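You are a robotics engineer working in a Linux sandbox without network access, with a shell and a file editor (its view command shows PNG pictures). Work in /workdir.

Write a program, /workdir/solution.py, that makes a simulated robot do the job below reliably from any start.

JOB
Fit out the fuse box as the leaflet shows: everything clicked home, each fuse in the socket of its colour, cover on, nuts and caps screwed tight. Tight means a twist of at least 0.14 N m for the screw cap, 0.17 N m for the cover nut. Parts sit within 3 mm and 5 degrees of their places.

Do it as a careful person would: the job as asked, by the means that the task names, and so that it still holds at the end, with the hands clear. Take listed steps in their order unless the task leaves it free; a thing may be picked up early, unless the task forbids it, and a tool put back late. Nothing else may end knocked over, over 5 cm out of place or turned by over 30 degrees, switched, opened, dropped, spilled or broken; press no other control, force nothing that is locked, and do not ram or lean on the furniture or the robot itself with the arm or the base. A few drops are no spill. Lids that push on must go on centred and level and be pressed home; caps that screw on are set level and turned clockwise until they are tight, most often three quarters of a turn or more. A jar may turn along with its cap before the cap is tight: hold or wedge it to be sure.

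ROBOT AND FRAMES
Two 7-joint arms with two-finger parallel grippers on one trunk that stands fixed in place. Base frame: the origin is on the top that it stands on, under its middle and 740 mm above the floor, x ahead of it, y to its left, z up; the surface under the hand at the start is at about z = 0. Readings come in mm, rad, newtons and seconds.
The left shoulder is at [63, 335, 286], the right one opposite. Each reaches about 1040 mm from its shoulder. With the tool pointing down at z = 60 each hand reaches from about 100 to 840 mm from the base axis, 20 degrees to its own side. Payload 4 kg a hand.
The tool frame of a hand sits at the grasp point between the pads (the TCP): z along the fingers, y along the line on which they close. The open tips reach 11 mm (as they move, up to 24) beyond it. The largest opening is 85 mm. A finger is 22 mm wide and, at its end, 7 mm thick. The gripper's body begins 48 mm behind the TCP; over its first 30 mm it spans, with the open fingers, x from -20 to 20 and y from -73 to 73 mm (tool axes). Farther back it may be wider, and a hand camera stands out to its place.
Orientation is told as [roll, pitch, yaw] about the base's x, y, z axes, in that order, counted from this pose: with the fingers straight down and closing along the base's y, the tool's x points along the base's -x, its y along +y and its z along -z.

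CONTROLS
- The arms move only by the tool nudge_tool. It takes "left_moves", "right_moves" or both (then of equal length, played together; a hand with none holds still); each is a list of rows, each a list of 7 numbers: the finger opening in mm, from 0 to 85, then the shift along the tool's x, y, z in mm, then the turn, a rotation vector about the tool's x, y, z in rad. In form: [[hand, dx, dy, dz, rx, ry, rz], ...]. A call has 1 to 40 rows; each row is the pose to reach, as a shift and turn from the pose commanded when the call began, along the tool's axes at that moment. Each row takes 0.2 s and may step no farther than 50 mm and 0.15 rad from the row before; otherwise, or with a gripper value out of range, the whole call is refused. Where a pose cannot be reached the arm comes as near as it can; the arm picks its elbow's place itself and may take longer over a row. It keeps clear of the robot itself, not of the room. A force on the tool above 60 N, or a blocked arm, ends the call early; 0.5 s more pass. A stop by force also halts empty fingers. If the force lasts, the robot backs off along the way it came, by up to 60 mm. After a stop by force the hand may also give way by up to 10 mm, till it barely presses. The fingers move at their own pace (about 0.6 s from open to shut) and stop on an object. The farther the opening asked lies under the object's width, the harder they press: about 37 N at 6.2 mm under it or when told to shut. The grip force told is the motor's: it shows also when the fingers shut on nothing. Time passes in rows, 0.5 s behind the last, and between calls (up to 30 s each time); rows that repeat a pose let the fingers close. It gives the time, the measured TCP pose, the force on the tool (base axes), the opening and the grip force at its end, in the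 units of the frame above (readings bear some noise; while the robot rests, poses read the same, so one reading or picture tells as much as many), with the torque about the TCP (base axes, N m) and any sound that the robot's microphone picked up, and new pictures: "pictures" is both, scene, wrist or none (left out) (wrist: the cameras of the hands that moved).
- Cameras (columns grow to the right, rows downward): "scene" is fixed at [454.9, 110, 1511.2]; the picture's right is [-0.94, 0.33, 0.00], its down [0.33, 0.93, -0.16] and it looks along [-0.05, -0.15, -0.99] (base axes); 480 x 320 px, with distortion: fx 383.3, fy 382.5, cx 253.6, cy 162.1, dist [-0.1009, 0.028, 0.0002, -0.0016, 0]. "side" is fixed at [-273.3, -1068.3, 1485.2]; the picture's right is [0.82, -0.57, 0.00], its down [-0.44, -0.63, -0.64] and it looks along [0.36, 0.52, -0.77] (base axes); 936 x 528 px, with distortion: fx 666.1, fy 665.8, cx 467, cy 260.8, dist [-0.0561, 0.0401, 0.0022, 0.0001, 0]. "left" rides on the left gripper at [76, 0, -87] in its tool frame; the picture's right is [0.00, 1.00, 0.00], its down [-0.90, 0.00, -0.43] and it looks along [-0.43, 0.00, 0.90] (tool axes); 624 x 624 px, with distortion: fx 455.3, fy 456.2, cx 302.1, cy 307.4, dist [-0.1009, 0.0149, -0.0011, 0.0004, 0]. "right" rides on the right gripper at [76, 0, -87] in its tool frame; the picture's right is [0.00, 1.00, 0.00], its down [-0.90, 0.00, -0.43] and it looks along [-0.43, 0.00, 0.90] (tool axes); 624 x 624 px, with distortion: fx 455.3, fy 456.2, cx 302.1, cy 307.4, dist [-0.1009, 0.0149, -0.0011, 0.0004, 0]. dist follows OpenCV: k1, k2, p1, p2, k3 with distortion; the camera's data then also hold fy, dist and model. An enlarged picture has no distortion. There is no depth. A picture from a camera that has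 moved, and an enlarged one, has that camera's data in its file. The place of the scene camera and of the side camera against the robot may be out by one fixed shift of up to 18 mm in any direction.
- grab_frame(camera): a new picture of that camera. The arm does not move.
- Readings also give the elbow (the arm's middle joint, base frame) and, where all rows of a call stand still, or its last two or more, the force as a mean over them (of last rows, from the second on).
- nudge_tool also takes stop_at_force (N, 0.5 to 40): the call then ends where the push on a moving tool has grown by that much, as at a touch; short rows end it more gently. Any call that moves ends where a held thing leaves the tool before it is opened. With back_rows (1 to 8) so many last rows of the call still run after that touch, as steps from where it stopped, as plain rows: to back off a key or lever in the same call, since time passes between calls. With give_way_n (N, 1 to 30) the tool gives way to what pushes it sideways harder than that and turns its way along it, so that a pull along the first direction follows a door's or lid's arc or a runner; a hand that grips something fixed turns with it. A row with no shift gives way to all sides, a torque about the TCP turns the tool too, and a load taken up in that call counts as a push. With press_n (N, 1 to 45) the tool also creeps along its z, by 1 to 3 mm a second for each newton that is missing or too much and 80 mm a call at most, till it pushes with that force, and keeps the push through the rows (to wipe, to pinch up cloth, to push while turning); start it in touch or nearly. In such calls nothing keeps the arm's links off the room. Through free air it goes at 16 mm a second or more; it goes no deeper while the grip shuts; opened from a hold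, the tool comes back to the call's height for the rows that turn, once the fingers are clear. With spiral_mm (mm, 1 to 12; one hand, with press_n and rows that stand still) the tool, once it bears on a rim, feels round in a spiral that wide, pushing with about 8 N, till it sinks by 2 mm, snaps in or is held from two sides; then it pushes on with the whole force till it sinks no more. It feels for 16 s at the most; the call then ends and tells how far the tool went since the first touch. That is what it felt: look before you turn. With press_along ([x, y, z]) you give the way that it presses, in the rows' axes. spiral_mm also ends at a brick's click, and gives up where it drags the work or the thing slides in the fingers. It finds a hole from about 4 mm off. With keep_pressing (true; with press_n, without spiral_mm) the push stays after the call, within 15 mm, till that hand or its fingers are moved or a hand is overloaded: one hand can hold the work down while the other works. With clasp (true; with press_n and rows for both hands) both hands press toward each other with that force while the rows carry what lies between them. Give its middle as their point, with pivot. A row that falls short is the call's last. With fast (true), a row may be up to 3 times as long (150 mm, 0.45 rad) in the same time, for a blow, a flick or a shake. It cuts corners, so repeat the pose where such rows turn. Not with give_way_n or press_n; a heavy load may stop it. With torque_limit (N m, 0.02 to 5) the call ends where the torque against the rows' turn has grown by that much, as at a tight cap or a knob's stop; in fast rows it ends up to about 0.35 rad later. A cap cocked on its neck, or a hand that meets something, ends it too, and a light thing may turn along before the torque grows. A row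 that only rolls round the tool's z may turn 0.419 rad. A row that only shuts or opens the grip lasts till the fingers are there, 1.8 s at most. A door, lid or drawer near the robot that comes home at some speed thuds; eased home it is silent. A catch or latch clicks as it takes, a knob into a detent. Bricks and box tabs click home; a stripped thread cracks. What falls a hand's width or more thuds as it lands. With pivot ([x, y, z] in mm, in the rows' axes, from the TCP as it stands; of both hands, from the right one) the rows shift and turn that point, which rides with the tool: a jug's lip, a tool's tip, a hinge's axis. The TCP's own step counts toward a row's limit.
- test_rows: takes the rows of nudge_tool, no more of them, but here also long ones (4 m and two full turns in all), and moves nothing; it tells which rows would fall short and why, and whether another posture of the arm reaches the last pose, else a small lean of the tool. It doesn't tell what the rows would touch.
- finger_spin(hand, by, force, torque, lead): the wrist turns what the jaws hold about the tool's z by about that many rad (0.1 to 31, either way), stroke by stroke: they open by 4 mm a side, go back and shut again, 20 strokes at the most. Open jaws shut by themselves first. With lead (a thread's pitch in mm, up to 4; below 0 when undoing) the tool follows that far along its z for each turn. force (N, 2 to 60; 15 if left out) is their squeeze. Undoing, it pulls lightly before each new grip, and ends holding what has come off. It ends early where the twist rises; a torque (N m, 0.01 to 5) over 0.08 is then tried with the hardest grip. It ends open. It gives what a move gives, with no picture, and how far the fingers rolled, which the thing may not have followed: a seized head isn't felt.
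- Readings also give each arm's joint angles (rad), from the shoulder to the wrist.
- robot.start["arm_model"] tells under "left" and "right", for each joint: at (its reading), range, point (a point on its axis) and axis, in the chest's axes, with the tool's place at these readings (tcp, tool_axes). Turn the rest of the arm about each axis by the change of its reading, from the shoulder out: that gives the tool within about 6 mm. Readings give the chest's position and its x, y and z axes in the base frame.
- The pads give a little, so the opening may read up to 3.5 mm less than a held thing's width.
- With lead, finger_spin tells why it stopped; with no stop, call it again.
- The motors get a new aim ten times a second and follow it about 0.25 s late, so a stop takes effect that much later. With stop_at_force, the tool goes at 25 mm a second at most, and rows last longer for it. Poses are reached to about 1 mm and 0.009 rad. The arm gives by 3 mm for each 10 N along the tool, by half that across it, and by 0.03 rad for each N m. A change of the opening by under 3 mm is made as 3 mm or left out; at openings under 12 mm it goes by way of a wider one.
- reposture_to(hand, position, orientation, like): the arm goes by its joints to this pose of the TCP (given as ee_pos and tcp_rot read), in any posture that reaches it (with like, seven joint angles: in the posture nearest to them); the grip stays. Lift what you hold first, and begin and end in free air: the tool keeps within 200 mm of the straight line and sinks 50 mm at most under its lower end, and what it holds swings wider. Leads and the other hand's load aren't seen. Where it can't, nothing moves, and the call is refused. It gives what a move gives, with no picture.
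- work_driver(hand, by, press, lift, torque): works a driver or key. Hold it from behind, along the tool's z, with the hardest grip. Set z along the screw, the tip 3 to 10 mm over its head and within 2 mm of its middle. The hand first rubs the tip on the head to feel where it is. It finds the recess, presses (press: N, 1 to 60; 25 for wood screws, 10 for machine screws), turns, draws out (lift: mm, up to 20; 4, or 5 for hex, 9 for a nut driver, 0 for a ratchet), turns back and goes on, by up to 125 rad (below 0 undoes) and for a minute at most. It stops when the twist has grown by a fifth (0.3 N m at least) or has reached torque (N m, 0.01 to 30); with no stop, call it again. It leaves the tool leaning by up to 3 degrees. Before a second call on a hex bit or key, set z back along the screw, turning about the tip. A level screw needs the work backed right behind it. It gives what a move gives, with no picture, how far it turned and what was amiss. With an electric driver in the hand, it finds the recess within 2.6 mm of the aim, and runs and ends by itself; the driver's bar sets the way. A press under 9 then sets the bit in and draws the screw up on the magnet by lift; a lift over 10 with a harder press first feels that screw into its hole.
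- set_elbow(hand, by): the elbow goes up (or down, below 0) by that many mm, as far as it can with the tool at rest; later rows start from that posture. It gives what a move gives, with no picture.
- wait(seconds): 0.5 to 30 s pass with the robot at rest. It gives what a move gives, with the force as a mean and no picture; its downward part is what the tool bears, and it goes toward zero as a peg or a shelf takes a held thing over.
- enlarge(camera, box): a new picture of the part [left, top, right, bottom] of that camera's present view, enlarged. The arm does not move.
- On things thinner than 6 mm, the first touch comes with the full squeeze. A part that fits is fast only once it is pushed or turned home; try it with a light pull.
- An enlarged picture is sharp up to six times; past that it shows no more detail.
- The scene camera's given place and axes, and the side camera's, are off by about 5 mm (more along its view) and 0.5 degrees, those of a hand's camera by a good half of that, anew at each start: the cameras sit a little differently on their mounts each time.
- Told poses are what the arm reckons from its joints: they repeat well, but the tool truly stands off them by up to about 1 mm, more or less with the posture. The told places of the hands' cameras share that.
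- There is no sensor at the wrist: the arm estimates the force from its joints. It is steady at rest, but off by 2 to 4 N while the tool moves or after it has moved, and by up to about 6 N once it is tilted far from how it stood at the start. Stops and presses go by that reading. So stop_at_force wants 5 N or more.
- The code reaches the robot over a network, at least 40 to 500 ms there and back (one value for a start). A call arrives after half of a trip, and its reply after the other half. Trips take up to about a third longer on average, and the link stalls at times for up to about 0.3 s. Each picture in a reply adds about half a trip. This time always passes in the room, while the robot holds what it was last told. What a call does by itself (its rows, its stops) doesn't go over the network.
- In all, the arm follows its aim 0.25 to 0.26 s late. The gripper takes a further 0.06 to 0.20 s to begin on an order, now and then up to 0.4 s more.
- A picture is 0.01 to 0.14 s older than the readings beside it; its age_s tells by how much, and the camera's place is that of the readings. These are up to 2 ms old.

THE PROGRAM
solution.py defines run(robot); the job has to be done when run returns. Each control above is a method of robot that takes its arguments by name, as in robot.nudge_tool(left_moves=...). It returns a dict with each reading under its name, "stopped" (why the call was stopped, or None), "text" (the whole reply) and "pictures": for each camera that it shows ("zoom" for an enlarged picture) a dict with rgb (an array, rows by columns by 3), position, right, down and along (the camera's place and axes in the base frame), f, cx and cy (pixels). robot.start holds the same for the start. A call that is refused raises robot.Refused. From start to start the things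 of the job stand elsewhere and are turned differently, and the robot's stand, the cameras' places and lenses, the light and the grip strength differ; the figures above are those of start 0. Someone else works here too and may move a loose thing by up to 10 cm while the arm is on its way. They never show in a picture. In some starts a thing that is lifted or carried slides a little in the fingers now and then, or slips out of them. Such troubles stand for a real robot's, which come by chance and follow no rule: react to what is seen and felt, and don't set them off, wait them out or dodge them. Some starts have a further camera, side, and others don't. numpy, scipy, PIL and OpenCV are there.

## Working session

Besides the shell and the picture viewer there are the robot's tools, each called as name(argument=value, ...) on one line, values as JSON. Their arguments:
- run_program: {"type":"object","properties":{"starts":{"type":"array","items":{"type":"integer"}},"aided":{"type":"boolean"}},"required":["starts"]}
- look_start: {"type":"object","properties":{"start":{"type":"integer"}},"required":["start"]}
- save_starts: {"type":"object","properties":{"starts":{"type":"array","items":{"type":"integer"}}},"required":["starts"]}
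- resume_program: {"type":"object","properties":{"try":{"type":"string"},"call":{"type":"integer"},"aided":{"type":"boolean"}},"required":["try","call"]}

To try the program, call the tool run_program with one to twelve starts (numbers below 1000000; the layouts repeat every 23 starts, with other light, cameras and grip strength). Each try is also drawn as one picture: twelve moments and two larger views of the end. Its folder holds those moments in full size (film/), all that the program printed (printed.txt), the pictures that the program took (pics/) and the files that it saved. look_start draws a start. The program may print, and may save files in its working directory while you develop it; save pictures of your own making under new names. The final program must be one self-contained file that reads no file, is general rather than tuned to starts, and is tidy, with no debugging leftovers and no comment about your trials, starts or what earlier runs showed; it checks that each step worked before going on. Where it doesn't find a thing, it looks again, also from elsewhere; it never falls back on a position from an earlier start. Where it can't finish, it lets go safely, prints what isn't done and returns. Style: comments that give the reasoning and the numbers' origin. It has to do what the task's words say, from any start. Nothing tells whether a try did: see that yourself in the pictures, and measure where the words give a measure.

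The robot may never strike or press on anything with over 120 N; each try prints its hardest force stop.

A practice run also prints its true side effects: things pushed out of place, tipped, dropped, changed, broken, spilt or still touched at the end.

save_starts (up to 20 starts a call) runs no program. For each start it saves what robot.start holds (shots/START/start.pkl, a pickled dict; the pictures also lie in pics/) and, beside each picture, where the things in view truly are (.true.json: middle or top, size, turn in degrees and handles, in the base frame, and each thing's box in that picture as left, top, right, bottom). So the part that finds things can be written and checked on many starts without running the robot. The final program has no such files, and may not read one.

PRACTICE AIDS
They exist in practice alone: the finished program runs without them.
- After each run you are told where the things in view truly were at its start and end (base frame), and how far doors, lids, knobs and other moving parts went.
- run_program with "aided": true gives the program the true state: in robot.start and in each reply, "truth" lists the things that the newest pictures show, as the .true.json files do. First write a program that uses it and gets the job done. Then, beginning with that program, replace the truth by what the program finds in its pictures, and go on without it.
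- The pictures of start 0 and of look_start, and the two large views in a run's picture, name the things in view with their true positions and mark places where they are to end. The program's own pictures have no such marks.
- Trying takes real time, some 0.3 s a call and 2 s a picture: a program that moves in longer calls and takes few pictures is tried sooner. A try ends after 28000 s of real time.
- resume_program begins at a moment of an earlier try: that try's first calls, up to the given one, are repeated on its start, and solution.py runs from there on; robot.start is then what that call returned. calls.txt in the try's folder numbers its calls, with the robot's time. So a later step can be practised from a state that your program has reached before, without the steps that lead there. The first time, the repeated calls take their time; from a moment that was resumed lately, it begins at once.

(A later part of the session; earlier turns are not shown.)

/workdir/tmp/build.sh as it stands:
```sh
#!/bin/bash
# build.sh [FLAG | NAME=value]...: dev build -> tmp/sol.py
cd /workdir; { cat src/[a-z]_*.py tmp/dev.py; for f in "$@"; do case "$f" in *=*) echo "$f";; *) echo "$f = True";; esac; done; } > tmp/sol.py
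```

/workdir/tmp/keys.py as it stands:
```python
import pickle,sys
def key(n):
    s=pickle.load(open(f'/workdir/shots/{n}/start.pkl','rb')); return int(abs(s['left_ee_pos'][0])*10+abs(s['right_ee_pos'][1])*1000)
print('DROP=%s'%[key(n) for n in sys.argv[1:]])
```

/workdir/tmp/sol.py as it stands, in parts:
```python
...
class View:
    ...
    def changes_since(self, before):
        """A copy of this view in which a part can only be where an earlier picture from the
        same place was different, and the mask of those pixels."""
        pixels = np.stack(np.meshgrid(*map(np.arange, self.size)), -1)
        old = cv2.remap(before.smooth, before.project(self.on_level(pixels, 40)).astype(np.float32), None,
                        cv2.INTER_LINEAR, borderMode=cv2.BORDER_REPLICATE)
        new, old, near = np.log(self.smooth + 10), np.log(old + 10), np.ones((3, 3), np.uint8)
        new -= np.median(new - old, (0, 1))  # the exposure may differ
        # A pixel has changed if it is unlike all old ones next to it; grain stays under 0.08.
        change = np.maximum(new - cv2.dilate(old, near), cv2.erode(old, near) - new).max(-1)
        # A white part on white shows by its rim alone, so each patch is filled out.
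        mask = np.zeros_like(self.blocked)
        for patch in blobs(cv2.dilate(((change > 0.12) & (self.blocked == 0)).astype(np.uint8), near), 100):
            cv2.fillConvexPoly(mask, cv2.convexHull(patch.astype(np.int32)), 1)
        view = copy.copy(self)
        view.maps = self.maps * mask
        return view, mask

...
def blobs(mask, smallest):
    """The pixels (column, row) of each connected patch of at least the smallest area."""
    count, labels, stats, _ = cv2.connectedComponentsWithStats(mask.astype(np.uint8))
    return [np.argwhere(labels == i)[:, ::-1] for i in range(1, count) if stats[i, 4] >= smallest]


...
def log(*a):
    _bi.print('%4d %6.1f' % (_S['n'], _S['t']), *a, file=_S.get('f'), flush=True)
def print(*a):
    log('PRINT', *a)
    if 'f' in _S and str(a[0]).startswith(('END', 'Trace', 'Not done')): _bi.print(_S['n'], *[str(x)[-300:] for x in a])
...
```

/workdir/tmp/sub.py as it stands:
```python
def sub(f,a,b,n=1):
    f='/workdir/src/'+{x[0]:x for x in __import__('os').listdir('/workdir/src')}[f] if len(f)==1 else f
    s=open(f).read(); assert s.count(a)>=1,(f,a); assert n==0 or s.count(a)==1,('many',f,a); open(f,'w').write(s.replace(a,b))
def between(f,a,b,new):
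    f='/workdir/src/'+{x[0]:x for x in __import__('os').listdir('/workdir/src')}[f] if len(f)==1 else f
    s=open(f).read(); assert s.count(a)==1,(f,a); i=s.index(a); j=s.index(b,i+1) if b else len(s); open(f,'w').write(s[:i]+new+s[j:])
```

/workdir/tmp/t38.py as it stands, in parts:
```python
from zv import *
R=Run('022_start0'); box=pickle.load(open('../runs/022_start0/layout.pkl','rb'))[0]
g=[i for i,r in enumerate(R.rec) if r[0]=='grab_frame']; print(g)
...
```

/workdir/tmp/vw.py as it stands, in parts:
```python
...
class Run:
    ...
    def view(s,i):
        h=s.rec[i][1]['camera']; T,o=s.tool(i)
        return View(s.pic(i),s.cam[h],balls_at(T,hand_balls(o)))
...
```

View /workdir/tmp/m.png

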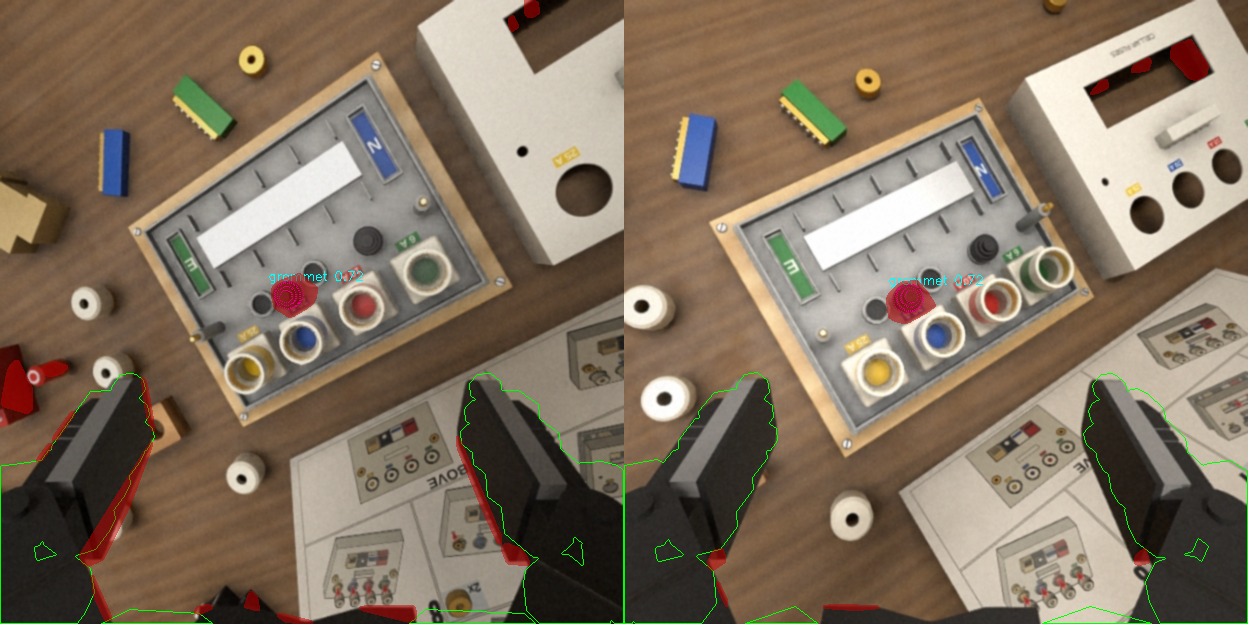

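```bash
cd /workdir/tmp; python - <<'E'
from sub import *
sub('d','np.log(self.smooth + 10), np.log(old + 10)','np.log(self.smooth + 30), np.log(old + 30)')
sub('d','''        # A white part on white shows by its rim alone, so each patch is filled out.
''','''        change[cv2.dilate(self.blocked, near, iterations=10) > 0] = 0  # the fingers move with the camera
        # A white part on white shows by its rim alone, so each patch is filled out.
''')
sub('d','cv2.dilate(((change > 0.12) & (self.blocked == 0)).astype(np.uint8), near), 100)','cv2.dilate((change > 0.1).astype(np.uint8), near), 100)')
sub('d','grain stays under 0.08','grain stays under 0.06')
E
bash build.sh SKIP_SCREWING GO_ON LIMIT=3000 "$(python keys.py 3 4 7 13)"; cp sol.py ../solution.py; python - <<'E'
from zv import *
R=Run('022_start0')
for a,b in ((153,124),(155,126)):
    v,m=R.view(a).changes_since(R.view(b)); print([(len(p),p.mean(0)) for p in blobs(m,1)])
E
```

```text
[(1580, array([293.1 , 294.03])), (255, array([382.75, 607.57])), (204, array([294.21, 618.66]))]
[(811, array([564.8 ,  61.24])), (1597, array([284.15, 301.6 ])), (313, array([226.31, 606.81])), (164, array([362.87, 608.77]))]
```

run_program(starts=[3,4,7,13,14,15,16,17,18,19,21,22])

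```text
start 3: the simulator could not run this start; take another

start 4: the program ran to its end; ended at 717 s after 182 calls; force stops 0; side effects: none; picture: runs/023_start4/film.png
truly, at the start (base frame, mm): bottle fuse middle [510.0, -215.0, 25.0], turned 170.0 degrees; bottle fuse middle [340.0, -281.0, 25.0], turned -156.0 degrees; bottle fuse middle [355.0, -93.0, 25.0], turned 7.0 degrees; bottle fuse middle [602.0, -94.0, 25.0], turned 102.0 degrees; fuse box cover middle [420.0, 493.0, 35.0], turned -88.0 degrees; screw cap middle [354.0, 2.0, 17.0], turned -91.0 degrees; screw cap middle [594.0, -143.0, 17.0], turned 76.0 degrees; screw cap middle [102.0, 1.0, 17.0], turned -151.0 degrees; screw cap middle [579.0, -251.0, 17.0], turned -33.0 degrees; main switch middle [325.0, -172.0, 18.0], turned -118.0 degrees; earth-leakage breaker middle [203.0, -11.0, 18.0], turned -113.0 degrees; staircase timer middle [198.0, -265.0, 18.0], turned 20.0 degrees; bell transformer middle [441.0, -336.0, 18.0], turned -19.0 degrees; neutral bar middle [250.0, -103.0, 7.0], turned 173.0 degrees; earth bar middle [92.0, -117.0, 7.0], turned 90.0 degrees; cable grommet middle [62.0, 432.0, 13.0], turned 37.0 degrees
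truly, at the end (base frame, mm): bottle fuse middle [510.0, -215.0, 25.0], turned 170.0 degrees; bottle fuse middle [340.0, -281.0, 25.0], turned -156.0 degrees; bottle fuse middle [355.0, -93.0, 25.0], turned 7.0 degrees; bottle fuse middle [602.0, -94.0, 25.0], turned 102.0 degrees; fuse box cover middle [420.0, 493.0, 35.0], turned -88.0 degrees; screw cap middle [354.0, 2.0, 17.0], turned -91.0 degrees; screw cap middle [594.0, -143.0, 17.0], turned 76.0 degrees; screw cap middle [102.0, 1.0, 17.0], turned -151.0 degrees; screw cap middle [579.0, -251.0, 17.0], turned -33.0 degrees; main switch middle [325.0, -172.0, 18.0], turned -118.0 degrees; earth-leakage breaker middle [203.0, -11.0, 18.0], turned -113.0 degrees; staircase timer middle [198.0, -265.0, 18.0], turned 20.0 degrees; bell transformer middle [441.0, -336.0, 18.0], turned -19.0 degrees; neutral bar middle [250.0, -103.0, 7.0], turned 173.0 degrees; earth bar middle [92.0, -117.0, 7.0], turned 90.0 degrees; cable grommet middle [395.0, 223.0, 30.0], turned -175.0 degrees
183 tolist(),
                                    orientation=angles.tolist(), like=q.tolist())
  File "solution.py", line 2042, in call
    if _tm.time() - _S['t0'] > LIMIT: raise RuntimeError('time limit')
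                                      ^^^^^^^^^^^^^^^^^^^^^^^^^^^^^^^^
RuntimeError: time limit

183 END sim 717 real 3038

start 7: the program ran to its end; ended at 465 s after 85 calls; force stops 0; side effects: none; picture: runs/023_start7/film.png
truly, at the start (base frame, mm): bottle fuse middle [512.0, -320.0, 25.0], turned -3.0 degrees; bottle fuse middle [205.0, -30.0, 25.0], turned 138.0 degrees; bottle fuse middle [392.0, -357.0, 25.0], turned -31.0 degrees; bottle fuse middle [164.0, -236.0, 25.0], turned -158.0 degrees; fuse box cover middle [428.0, 284.0, 35.0], turned -88.0 degrees; screw cap middle [491.0, -205.0, 17.0], turned -149.0 degrees; screw cap middle [464.0, -533.0, 17.0], turned 140.0 degrees; screw cap middle [536.0, -378.0, 17.0], turned -2.0 degrees; screw cap middle [580.0, -311.0, 17.0], turned -84.0 degrees; main switch middle [295.0, -376.0, 18.0], turned -70.0 degrees; earth-leakage breaker middle [290.0, -226.0, 38.0], turned -81.0 degrees; staircase timer middle [166.0, -456.0, 18.0], turned 51.0 degrees; bell transformer middle [367.0, -519.0, 18.0], turned 106.0 degrees; neutral bar middle [311.0, -283.0, 7.0], turned -84.0 degrees; earth bar middle [159.0, -170.0, 7.0], turned 70.0 degrees; cable grommet middle [218.0, 138.0, 13.0], turned -81.0 degrees
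truly, at the end (base frame, mm): bottle fuse middle [512.0, -320.0, 25.0], turned -3.0 degrees; bottle fuse middle [205.0, -30.0, 25.0], turned 138.0 degrees; bottle fuse middle [392.0, -357.0, 25.0], turned -31.0 degrees; bottle fuse middle [164.0, -236.0, 25.0], turned -158.0 degrees; fuse box cover middle [428.0, 284.0, 35.0], turned -88.0 degrees; screw cap middle [491.0, -205.0, 17.0], turned -149.0 degrees; screw cap middle [464.0, -533.0, 17.0], turned 140.0 degrees; screw cap middle [536.0, -378.0, 17.0], turned -2.0 degrees; screw cap middle [580.0, -311.0, 17.0], turned -84.0 degrees; main switch middle [295.0, -376.0, 18.0], turned -70.0 degrees; earth-leakage breaker middle [290.0, -226.0, 38.0], turned -81.0 degrees; staircase timer middle [166.0, -456.0, 18.0], turned 51.0 degrees; bell transformer middle [367.0, -519.0, 18.0], turned 106.0 degrees; neutral bar middle [311.0, -283.0, 7.0], turned -84.0 degrees; earth bar middle [159.0, -170.0, 7.0], turned 70.0 degrees; cable grommet middle [366.0, 26.0, 30.0], turned -62.0 degrees
86 tolist(),
                                    orientation=angles.tolist(), like=q.tolist())
  File "solution.py", line 2042, in call
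    if _tm.time() - _S['t0'] > LIMIT: raise RuntimeError('time limit')
                                      ^^^^^^^^^^^^^^^^^^^^^^^^^^^^^^^^
RuntimeError: time limit

86 END sim 465 real 3085

start 13: the simulator could not run this start; take another

start 14: the program ran to its end; ended at 914 s after 241 calls; force stops 0; side effects: none; picture: runs/023_start14/film.png
truly, at the start (base frame, mm): bottle fuse middle [228.0, -384.0, 25.0], turned 80.0 degrees; bottle fuse middle [184.0, -329.0, 25.0], turned -101.0 degrees; bottle fuse middle [532.0, -353.0, 25.0], turned -77.0 degrees; bottle fuse middle [530.0, -158.0, 25.0], turned -10.0 degrees; fuse box cover middle [539.0, 285.0, 35.0], turned -22.0 degrees; screw cap middle [284.0, -465.0, 17.0], turned 149.0 degrees; screw cap middle [614.0, -435.0, 17.0], turned -88.0 degrees; screw cap middle [222.0, -558.0, 17.0], turned -125.0 degrees; screw cap middle [426.0, -620.0, 17.0], turned -165.0 degrees; main switch middle [654.0, -519.0, 18.0], turned 6.0 degrees; earth-leakage breaker middle [310.0, -360.0, 18.0], turned 57.0 degrees; staircase timer middle [304.0, -624.0, 18.0], turned -160.0 degrees; bell transformer middle [197.0, -246.0, 18.0], turned -37.0 degrees; neutral bar middle [296.0, -532.0, 7.0], turned 107.0 degrees; earth bar middle [179.0, -474.0, 7.0], turned -31.0 degrees; cable grommet middle [185.0, -9.0, 13.0], turned -88.0 degrees
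truly, at the end (base frame, mm): bottle fuse middle [228.0, -384.0, 25.0], turned 80.0 degrees; bottle fuse middle [184.0, -329.0, 25.0], turned -101.0 degrees; bottle fuse middle [532.0, -353.0, 25.0], turned -77.0 degrees; bottle fuse middle [530.0, -158.0, 25.0], turned -10.0 degrees; fuse box cover middle [539.0, 285.0, 35.0], turned -22.0 degrees; screw cap middle [284.0, -465.0, 17.0], turned 149.0 degrees; screw cap middle [614.0, -435.0, 17.0], turned -88.0 degrees; screw cap middle [222.0, -558.0, 17.0], turned -125.0 degrees; screw cap middle [426.0, -620.0, 17.0], turned -165.0 degrees; main switch middle [708.0, -530.0, 18.0], turned 13.0 degrees; earth-leakage breaker middle [310.0, -360.0, 18.0], turned 57.0 degrees; staircase timer middle [304.0, -624.0, 18.0], turned -160.0 degrees; bell transformer middle [197.0, -246.0, 18.0], turned -37.0 degrees; neutral bar middle [325.0, -32.0, 30.0], turned -90.0 degrees; earth bar middle [325.0, -238.0, 30.0], turned -90.0 degrees; cable grommet middle [395.0, -135.0, 30.0], turned -30.0 degrees
242 era=self.hand)["pictures"][self.hand]
              ~~~~~~~~~~~~~~~~~~~~~^^^^^^^^^^^^^^^^^^
  File "solution.py", line 2042, in call
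    if _tm.time() - _S['t0'] > LIMIT: raise RuntimeError('time limit')
                                      ^^^^^^^^^^^^^^^^^^^^^^^^^^^^^^^^
RuntimeError: time limit

242 END sim 914 real 3010

start 15: the program ran to its end; ended at 832 s after 263 calls; force stops 0; side effects: none; picture: runs/023_start15/film.png
truly, at the start (base frame, mm): bottle fuse middle [129.0, 32.0, 25.0], turned -133.0 degrees; bottle fuse middle [475.0, 0.0, 25.0], turned -46.0 degrees; bottle fuse middle [125.0, -67.0, 25.0], turned -140.0 degrees; bottle fuse middle [278.0, -86.0, 25.0], turned -90.0 degrees; fuse box cover middle [418.0, 571.0, 35.0], turned 97.0 degrees; screw cap middle [485.0, -357.0, 17.0], turned 148.0 degrees; screw cap middle [229.0, -101.0, 17.0], turned -151.0 degrees; screw cap middle [522.0, -256.0, 17.0], turned 136.0 degrees; screw cap middle [603.0, -286.0, 17.0], turned 54.0 degrees; main switch middle [617.0, -104.0, 18.0], turned 80.0 degrees; earth-leakage breaker middle [116.0, -173.0, 18.0], turned -19.0 degrees; staircase timer middle [353.0, -61.0, 18.0], turned -170.0 degrees; bell transformer middle [315.0, -303.0, 18.0], turned -35.0 degrees; neutral bar middle [196.0, 149.0, 7.0], turned -97.0 degrees; earth bar middle [164.0, 275.0, 7.0], turned -112.0 degrees; cable grommet middle [458.0, 337.0, 13.0], turned -7.0 degrees
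truly, at the end (base frame, mm): bottle fuse middle [129.0, 32.0, 25.0], turned -133.0 degrees; bottle fuse middle [475.0, 0.0, 25.0], turned -46.0 degrees; bottle fuse middle [125.0, -67.0, 25.0], turned -140.0 degrees; bottle fuse middle [278.0, -86.0, 25.0], turned -90.0 degrees; fuse box cover middle [418.0, 571.0, 35.0], turned 97.0 degrees; screw cap middle [485.0, -357.0, 17.0], turned 148.0 degrees; screw cap middle [229.0, -101.0, 17.0], turned -151.0 degrees; screw cap middle [522.0, -256.0, 17.0], turned 136.0 degrees; screw cap middle [603.0, -286.0, 17.0], turned 54.0 degrees; main switch middle [541.0, -501.0, 38.0], turned 90.0 degrees; earth-leakage breaker middle [116.0, -173.0, 18.0], turned -19.0 degrees; staircase timer middle [353.0, -61.0, 18.0], turned -170.0 degrees; bell transformer middle [315.0, -303.0, 18.0], turned -35.0 degrees; neutral bar middle [325.0, 268.0, 30.0], turned 90.0 degrees; earth bar middle [325.0, 62.0, 30.0], turned -90.0 degrees; cable grommet middle [395.0, 223.0, 30.0], turned -96.0 degrees
264 era=self.hand)["pictures"][self.hand]
              ~~~~~~~~~~~~~~~~~~~~~^^^^^^^^^^^^^^^^^^
  File "solution.py", line 2042, in call
    if _tm.time() - _S['t0'] > LIMIT: raise RuntimeError('time limit')
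                                      ^^^^^^^^^^^^^^^^^^^^^^^^^^^^^^^^
RuntimeError: time limit

264 END sim 832 real 3006

start 16: the program did not end by itself; ended at 294 s after 88 calls; force stops 0; side effects: none; picture: runs/023_start16/film.png
truly, at the start (base frame, mm): bottle fuse middle [468.0, 45.0, 25.0], turned -124.0 degrees; bottle fuse middle [483.0, -146.0, 25.0], turned -94.0 degrees; bottle fuse middle [357.0, -264.0, 25.0], turned -85.0 degrees; bottle fuse middle [463.0, -225.0, 25.0], turned -65.0 degrees; fuse box cover middle [328.0, 601.0, 35.0], turned 159.0 degrees; screw cap middle [549.0, -68.0, 17.0], turned -134.0 degrees; screw cap middle [355.0, -207.0, 17.0], turned 137.0 degrees; screw cap middle [439.0, -303.0, 17.0], turned 79.0 degrees; screw cap middle [45.0, -74.0, 17.0], turned 80.0 degrees; main switch middle [250.0, -108.0, 18.0], turned -58.0 degrees; earth-leakage breaker middle [76.0, 188.0, 18.0], turned 27.0 degrees; staircase timer middle [133.0, 35.0, 18.0], turned -133.0 degrees; bell transformer middle [172.0, -228.0, 18.0], turned 65.0 degrees; neutral bar middle [284.0, -242.0, 7.0], turned -177.0 degrees; earth bar middle [277.0, 20.0, 7.0], turned 52.0 degrees; cable grommet middle [72.0, 426.0, 13.0], turned 55.0 degrees
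truly, at the end (base frame, mm): bottle fuse middle [468.0, 45.0, 25.0], turned -124.0 degrees; bottle fuse middle [483.0, -146.0, 25.0], turned -94.0 degrees; bottle fuse middle [357.0, -264.0, 25.0], turned -85.0 degrees; bottle fuse middle [463.0, -225.0, 25.0], turned -65.0 degrees; fuse box cover middle [270.0, 657.0, 35.0], turned 159.0 degrees; screw cap middle [549.0, -68.0, 17.0], turned -134.0 degrees; screw cap middle [355.0, -207.0, 17.0], turned 137.0 degrees; screw cap middle [439.0, -303.0, 17.0], turned 79.0 degrees; screw cap middle [45.0, -74.0, 17.0], turned 80.0 degrees; main switch middle [250.0, -108.0, 18.0], turned -58.0 degrees; earth-leakage breaker middle [76.0, 188.0, 18.0], turned 27.0 degrees; staircase timer middle [133.0, 35.0, 18.0], turned -133.0 degrees; bell transformer middle [172.0, -228.0, 18.0], turned 65.0 degrees; neutral bar middle [284.0, -242.0, 7.0], turned -177.0 degrees; earth bar middle [277.0, 20.0, 7.0], turned 52.0 degrees; cable grommet middle [1.0, 700.0, 13.0], turned -19.0 degrees

start 17: the program ran to its end; ended at 907 s after 285 calls; force stops 0; side effects: none; picture: runs/023_start17/film.png
truly, at the start (base frame, mm): bottle fuse middle [268.0, -141.0, 25.0], turned 103.0 degrees; bottle fuse middle [523.0, 27.0, 25.0], turned 169.0 degrees; bottle fuse middle [533.0, -90.0, 25.0], turned 137.0 degrees; bottle fuse middle [504.0, -40.0, 25.0], turned 150.0 degrees; fuse box cover middle [488.0, 558.0, 35.0], turned 152.0 degrees; screw cap middle [261.0, -40.0, 17.0], turned -7.0 degrees; screw cap middle [316.0, -322.0, 17.0], turned -112.0 degrees; screw cap middle [666.0, -121.0, 17.0], turned -87.0 degrees; screw cap middle [487.0, -266.0, 17.0], turned -5.0 degrees; main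 switch middle [367.0, -90.0, 18.0], turned -23.0 degrees; earth-leakage breaker middle [81.0, -162.0, 18.0], turned 98.0 degrees; staircase timer middle [604.0, -294.0, 18.0], turned 103.0 degrees; bell transformer middle [138.0, -20.0, 18.0], turned -133.0 degrees; neutral bar middle [218.0, -232.0, 7.0], turned 111.0 degrees; earth bar middle [349.0, -234.0, 7.0], turned -43.0 degrees; cable grommet middle [169.0, 332.0, 13.0], turned -14.0 degrees
truly, at the end (base frame, mm): bottle fuse middle [268.0, -141.0, 25.0], turned 103.0 degrees; bottle fuse middle [523.0, 27.0, 25.0], turned 169.0 degrees; bottle fuse middle [533.0, -90.0, 25.0], turned 137.0 degrees; bottle fuse middle [504.0, -40.0, 25.0], turned 150.0 degrees; fuse box cover middle [488.0, 558.0, 35.0], turned 152.0 degrees; screw cap middle [261.0, -40.0, 17.0], turned -7.0 degrees; screw cap middle [316.0, -322.0, 17.0], turned -112.0 degrees; screw cap middle [666.0, -121.0, 17.0], turned -87.0 degrees; screw cap middle [487.0, -266.0, 17.0], turned -5.0 degrees; main switch middle [325.0, 223.0, 57.0], turned -90.0 degrees; earth-leakage breaker middle [81.0, -162.0, 18.0], turned 98.0 degrees; staircase timer middle [604.0, -294.0, 18.0], turned 103.0 degrees; bell transformer middle [138.0, -20.0, 18.0], turned -133.0 degrees; neutral bar middle [325.0, 268.0, 30.0], turned 90.0 degrees; earth bar middle [325.0, 62.0, 30.0], turned 90.0 degrees; cable grommet middle [395.0, 107.0, 30.0], turned 31.0 degrees
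286 tolist(),
                                    orientation=angles.tolist(), like=q.tolist())
  File "solution.py", line 2042, in call
    if _tm.time() - _S['t0'] > LIMIT: raise RuntimeError('time limit')
                                      ^^^^^^^^^^^^^^^^^^^^^^^^^^^^^^^^
RuntimeError: time limit

286 END sim 906 real 3058

start 18: the program ran to its end; ended at 880 s after 272 calls; force stops 0; side effects: none; picture: runs/023_start18/film.png
truly, at the start (base frame, mm): bottle fuse middle [381.0, -25.0, 25.0], turned 98.0 degrees; bottle fuse middle [170.0, -269.0, 25.0], turned 52.0 degrees; bottle fuse middle [333.0, -234.0, 25.0], turned -75.0 degrees; bottle fuse middle [223.0, -6.0, 25.0], turned 112.0 degrees; fuse box cover middle [414.0, 462.0, 35.0], turned -95.0 degrees; screw cap middle [525.0, -120.0, 17.0], turned -106.0 degrees; screw cap middle [589.0, -152.0, 17.0], turned 170.0 degrees; screw cap middle [628.0, -88.0, 17.0], turned 77.0 degrees; screw cap middle [498.0, -272.0, 17.0], turned 93.0 degrees; main switch middle [337.0, -112.0, 18.0], turned -168.0 degrees; earth-leakage breaker middle [164.0, 63.0, 18.0], turned 88.0 degrees; staircase timer middle [600.0, -301.0, 18.0], turned -35.0 degrees; bell transformer middle [128.0, -150.0, 18.0], turned -40.0 degrees; neutral bar middle [277.0, -213.0, 7.0], turned -26.0 degrees; earth bar middle [343.0, -385.0, 7.0], turned -121.0 degrees; cable grommet middle [188.0, 326.0, 13.0], turned -134.0 degrees
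truly, at the end (base frame, mm): bottle fuse middle [381.0, -25.0, 25.0], turned 98.0 degrees; bottle fuse middle [170.0, -269.0, 25.0], turned 52.0 degrees; bottle fuse middle [333.0, -234.0, 25.0], turned -75.0 degrees; bottle fuse middle [223.0, -6.0, 25.0], turned 112.0 degrees; fuse box cover middle [414.0, 462.0, 35.0], turned -95.0 degrees; screw cap middle [525.0, -120.0, 17.0], turned -106.0 degrees; screw cap middle [589.0, -152.0, 17.0], turned 170.0 degrees; screw cap middle [628.0, -88.0, 17.0], turned 77.0 degrees; screw cap middle [498.0, -272.0, 17.0], turned 93.0 degrees; main switch middle [325.0, 223.0, 57.0], turned -90.0 degrees; earth-leakage breaker middle [164.0, 63.0, 18.0], turned 88.0 degrees; staircase timer middle [600.0, -301.0, 18.0], turned -35.0 degrees; bell transformer middle [128.0, -150.0, 18.0], turned -40.0 degrees; neutral bar middle [325.0, 268.0, 30.0], turned -90.0 degrees; earth bar middle [325.0, 62.0, 30.0], turned -91.0 degrees; cable grommet middle [395.0, 165.0, 30.0], turned -110.0 degrees
273 tolist(),
                                    orientation=angles.tolist(), like=q.tolist())
  File "solution.py", line 2042, in call
    if _tm.time() - _S['t0'] > LIMIT: raise RuntimeError('time limit')
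                                      ^^^^^^^^^^^^^^^^^^^^^^^^^^^^^^^^
RuntimeError: time limit

273 END sim 880 real 3082

start 19: the program ran to its end; ended at 733 s after 219 calls; force stops 0; side effects: none; picture: runs/023_start19/film.png
truly, at the start (base frame, mm): bottle fuse middle [242.0, -221.0, 25.0], turned 2.0 degrees; bottle fuse middle [329.0, -275.0, 25.0], turned -147.0 degrees; bottle fuse middle [353.0, -225.0, 25.0], turned -124.0 degrees; bottle fuse middle [383.0, -271.0, 25.0], turned 179.0 degrees; fuse box cover middle [491.0, 370.0, 35.0], turned 70.0 degrees; screw cap middle [125.0, -163.0, 17.0], turned 7.0 degrees; screw cap middle [316.0, -538.0, 17.0], turned -153.0 degrees; screw cap middle [682.0, -294.0, 17.0], turned -18.0 degrees; screw cap middle [598.0, -477.0, 17.0], turned 81.0 degrees; main switch middle [557.0, -310.0, 18.0], turned 82.0 degrees; earth-leakage breaker middle [157.0, -393.0, 18.0], turned -174.0 degrees; staircase timer middle [420.0, -524.0, 18.0], turned -52.0 degrees; bell transformer middle [352.0, -377.0, 18.0], turned -129.0 degrees; neutral bar middle [500.0, -202.0, 7.0], turned 96.0 degrees; earth bar middle [171.0, -264.0, 7.0], turned 136.0 degrees; cable grommet middle [132.0, 178.0, 13.0], turned 104.0 degrees
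truly, at the end (base frame, mm): bottle fuse middle [242.0, -221.0, 25.0], turned 2.0 degrees; bottle fuse middle [329.0, -275.0, 25.0], turned -147.0 degrees; bottle fuse middle [353.0, -225.0, 25.0], turned -124.0 degrees; bottle fuse middle [383.0, -271.0, 25.0], turned 179.0 degrees; fuse box cover middle [491.0, 370.0, 35.0], turned 70.0 degrees; screw cap middle [125.0, -163.0, 17.0], turned 7.0 degrees; screw cap middle [316.0, -538.0, 17.0], turned -153.0 degrees; screw cap middle [682.0, -294.0, 17.0], turned -18.0 degrees; screw cap middle [598.0, -477.0, 17.0], turned 81.0 degrees; main switch middle [557.0, -310.0, 18.0], turned 82.0 degrees; earth-leakage breaker middle [157.0, -393.0, 18.0], turned -174.0 degrees; staircase timer middle [420.0, -524.0, 18.0], turned -52.0 degrees; bell transformer middle [352.0, -377.0, 18.0], turned -129.0 degrees; neutral bar middle [325.0, 68.0, 30.0], turned -90.0 degrees; earth bar middle [325.0, -138.0, 30.0], turned -90.0 degrees; cable grommet middle [395.0, -35.0, 30.0], turned 104.0 degrees
220 tolist(),
                                    orientation=angles.tolist(), like=q.tolist())
  File "solution.py", line 2042, in call
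    if _tm.time() - _S['t0'] > LIMIT: raise RuntimeError('time limit')
                                      ^^^^^^^^^^^^^^^^^^^^^^^^^^^^^^^^
RuntimeError: time limit

220 END sim 732 real 3031

start 21: the simulator could not run this start; take another

start 22: the program ran to its end; ended at 736 s after 147 calls; force stops 0; side effects: none; picture: runs/023_start22/film.png
truly, at the start (base frame, mm): bottle fuse middle [510.0, 86.0, 25.0], turned -40.0 degrees; bottle fuse middle [211.0, 75.0, 25.0], turned -56.0 degrees; bottle fuse middle [182.0, -208.0, 25.0], turned 78.0 degrees; bottle fuse middle [505.0, 154.0, 25.0], turned -106.0 degrees; fuse box cover middle [415.0, 502.0, 35.0], turned -99.0 degrees; screw cap middle [175.0, -143.0, 17.0], turned -175.0 degrees; screw cap middle [656.0, -95.0, 17.0], turned -127.0 degrees; screw cap middle [537.0, -266.0, 17.0], turned -122.0 degrees; screw cap middle [464.0, -356.0, 17.0], turned 42.0 degrees; main switch middle [338.0, -247.0, 18.0], turned -105.0 degrees; earth-leakage breaker middle [309.0, -123.0, 18.0], turned -86.0 degrees; staircase timer middle [631.0, -312.0, 18.0], turned 95.0 degrees; bell transformer middle [152.0, -26.0, 18.0], turned -129.0 degrees; neutral bar middle [565.0, -127.0, 7.0], turned -171.0 degrees; earth bar middle [184.0, 158.0, 7.0], turned -131.0 degrees; cable grommet middle [251.0, 695.0, 13.0], turned -42.0 degrees
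truly, at the end (base frame, mm): bottle fuse middle [510.0, 86.0, 25.0], turned -40.0 degrees; bottle fuse middle [211.0, 75.0, 25.0], turned -56.0 degrees; bottle fuse middle [182.0, -208.0, 25.0], turned 78.0 degrees; bottle fuse middle [505.0, 154.0, 25.0], turned -106.0 degrees; fuse box cover middle [415.0, 502.0, 35.0], turned -99.0 degrees; screw cap middle [175.0, -143.0, 17.0], turned -175.0 degrees; screw cap middle [656.0, -95.0, 17.0], turned -127.0 degrees; screw cap middle [537.0, -266.0, 17.0], turned -122.0 degrees; screw cap middle [464.0, -356.0, 17.0], turned 42.0 degrees; main switch middle [338.0, -247.0, 18.0], turned -105.0 degrees; earth-leakage breaker middle [309.0, -123.0, 18.0], turned -86.0 degrees; staircase timer middle [631.0, -312.0, 18.0], turned 95.0 degrees; bell transformer middle [152.0, -26.0, 18.0], turned -129.0 degrees; neutral bar middle [565.0, -127.0, 7.0], turned -171.0 degrees; earth bar middle [141.0, 211.0, 7.0], turned -132.0 degrees; cable grommet middle [395.0, 107.0, 30.0], turned 123.0 degrees
148 tolist(),
                                    orientation=angles.tolist(), like=q.tolist())
  File "solution.py", line 2042, in call
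    if _tm.time() - _S['t0'] > LIMIT: raise RuntimeError('time limit')
                                      ^^^^^^^^^^^^^^^^^^^^^^^^^^^^^^^^
RuntimeError: time limit

148 END sim 735 real 3003
```

```bash
cd /workdir; ls runs | tail -20; ls tmp | head -100; wc -l src/*.py
```

```text
019_start20
020_start10
020_start12
020_start13
020_start8
021_start13
021_start3
022_start0
023_start13
023_start14
023_start15
023_start16
023_start17
023_start18
023_start19
023_start21
023_start22
023_start3
023_start4
023_start7
a.txt
b.txt
base.py
bench1.pkl
bench1.py
bench2.pkl
boxpar.pkl
boxpar2.pkl
build.sh
col.py
cr.py
dev.py
dimfit.py
e1.py
e2.py
e3.py
e4.py
e5.py
exp.py
fake.py
g.py
gbox.py
gbox2.py
gbox3.py
geo.py
k0.py
keys.py
kin.py
m.png
m1.png
m2.png
m20.png
m3.png
mont.py
mot.py
ortho.py
ov.py
ov2.py
p1.py
p2.py
p3.py
p4.py
p5.py
pl.sh
rec.py
replay.py
repost.pkl
rv.py
scenes0.png
scenes1.png
show.py
sol.py
solution_018.py
src_020
st6.pkl
sub.py
t1.py
t10.py
t11.py
t12.py
t13.py
t14.py
t15.py
t16.py
t17.py
t18.py
t19.py
t2.py
t20.py
t21.py
t22.py
t23.py
t24.py
t25.py
t26.py
t27.py
t28.py
t29.py
t3.py
t30.py
t31.py
t32.py
t33.py
t34.py
t35.py
t36.py
t37.py
t38.py
t4.py
t5.py
t6.py
t7.py
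t8.py
t9.py
truthall.py
util.py
vt.py
vw.py
zv.py
    91 src/a_head.py
   215 src/b_shapes.py
   166 src/c_hand.py
   446 src/d_vision.py
   106 src/e_chain.py
    69 src/f_room.py
   153 src/g_arm.py
   281 src/h_plan.py
   492 src/i_job.py
  2019 total
```

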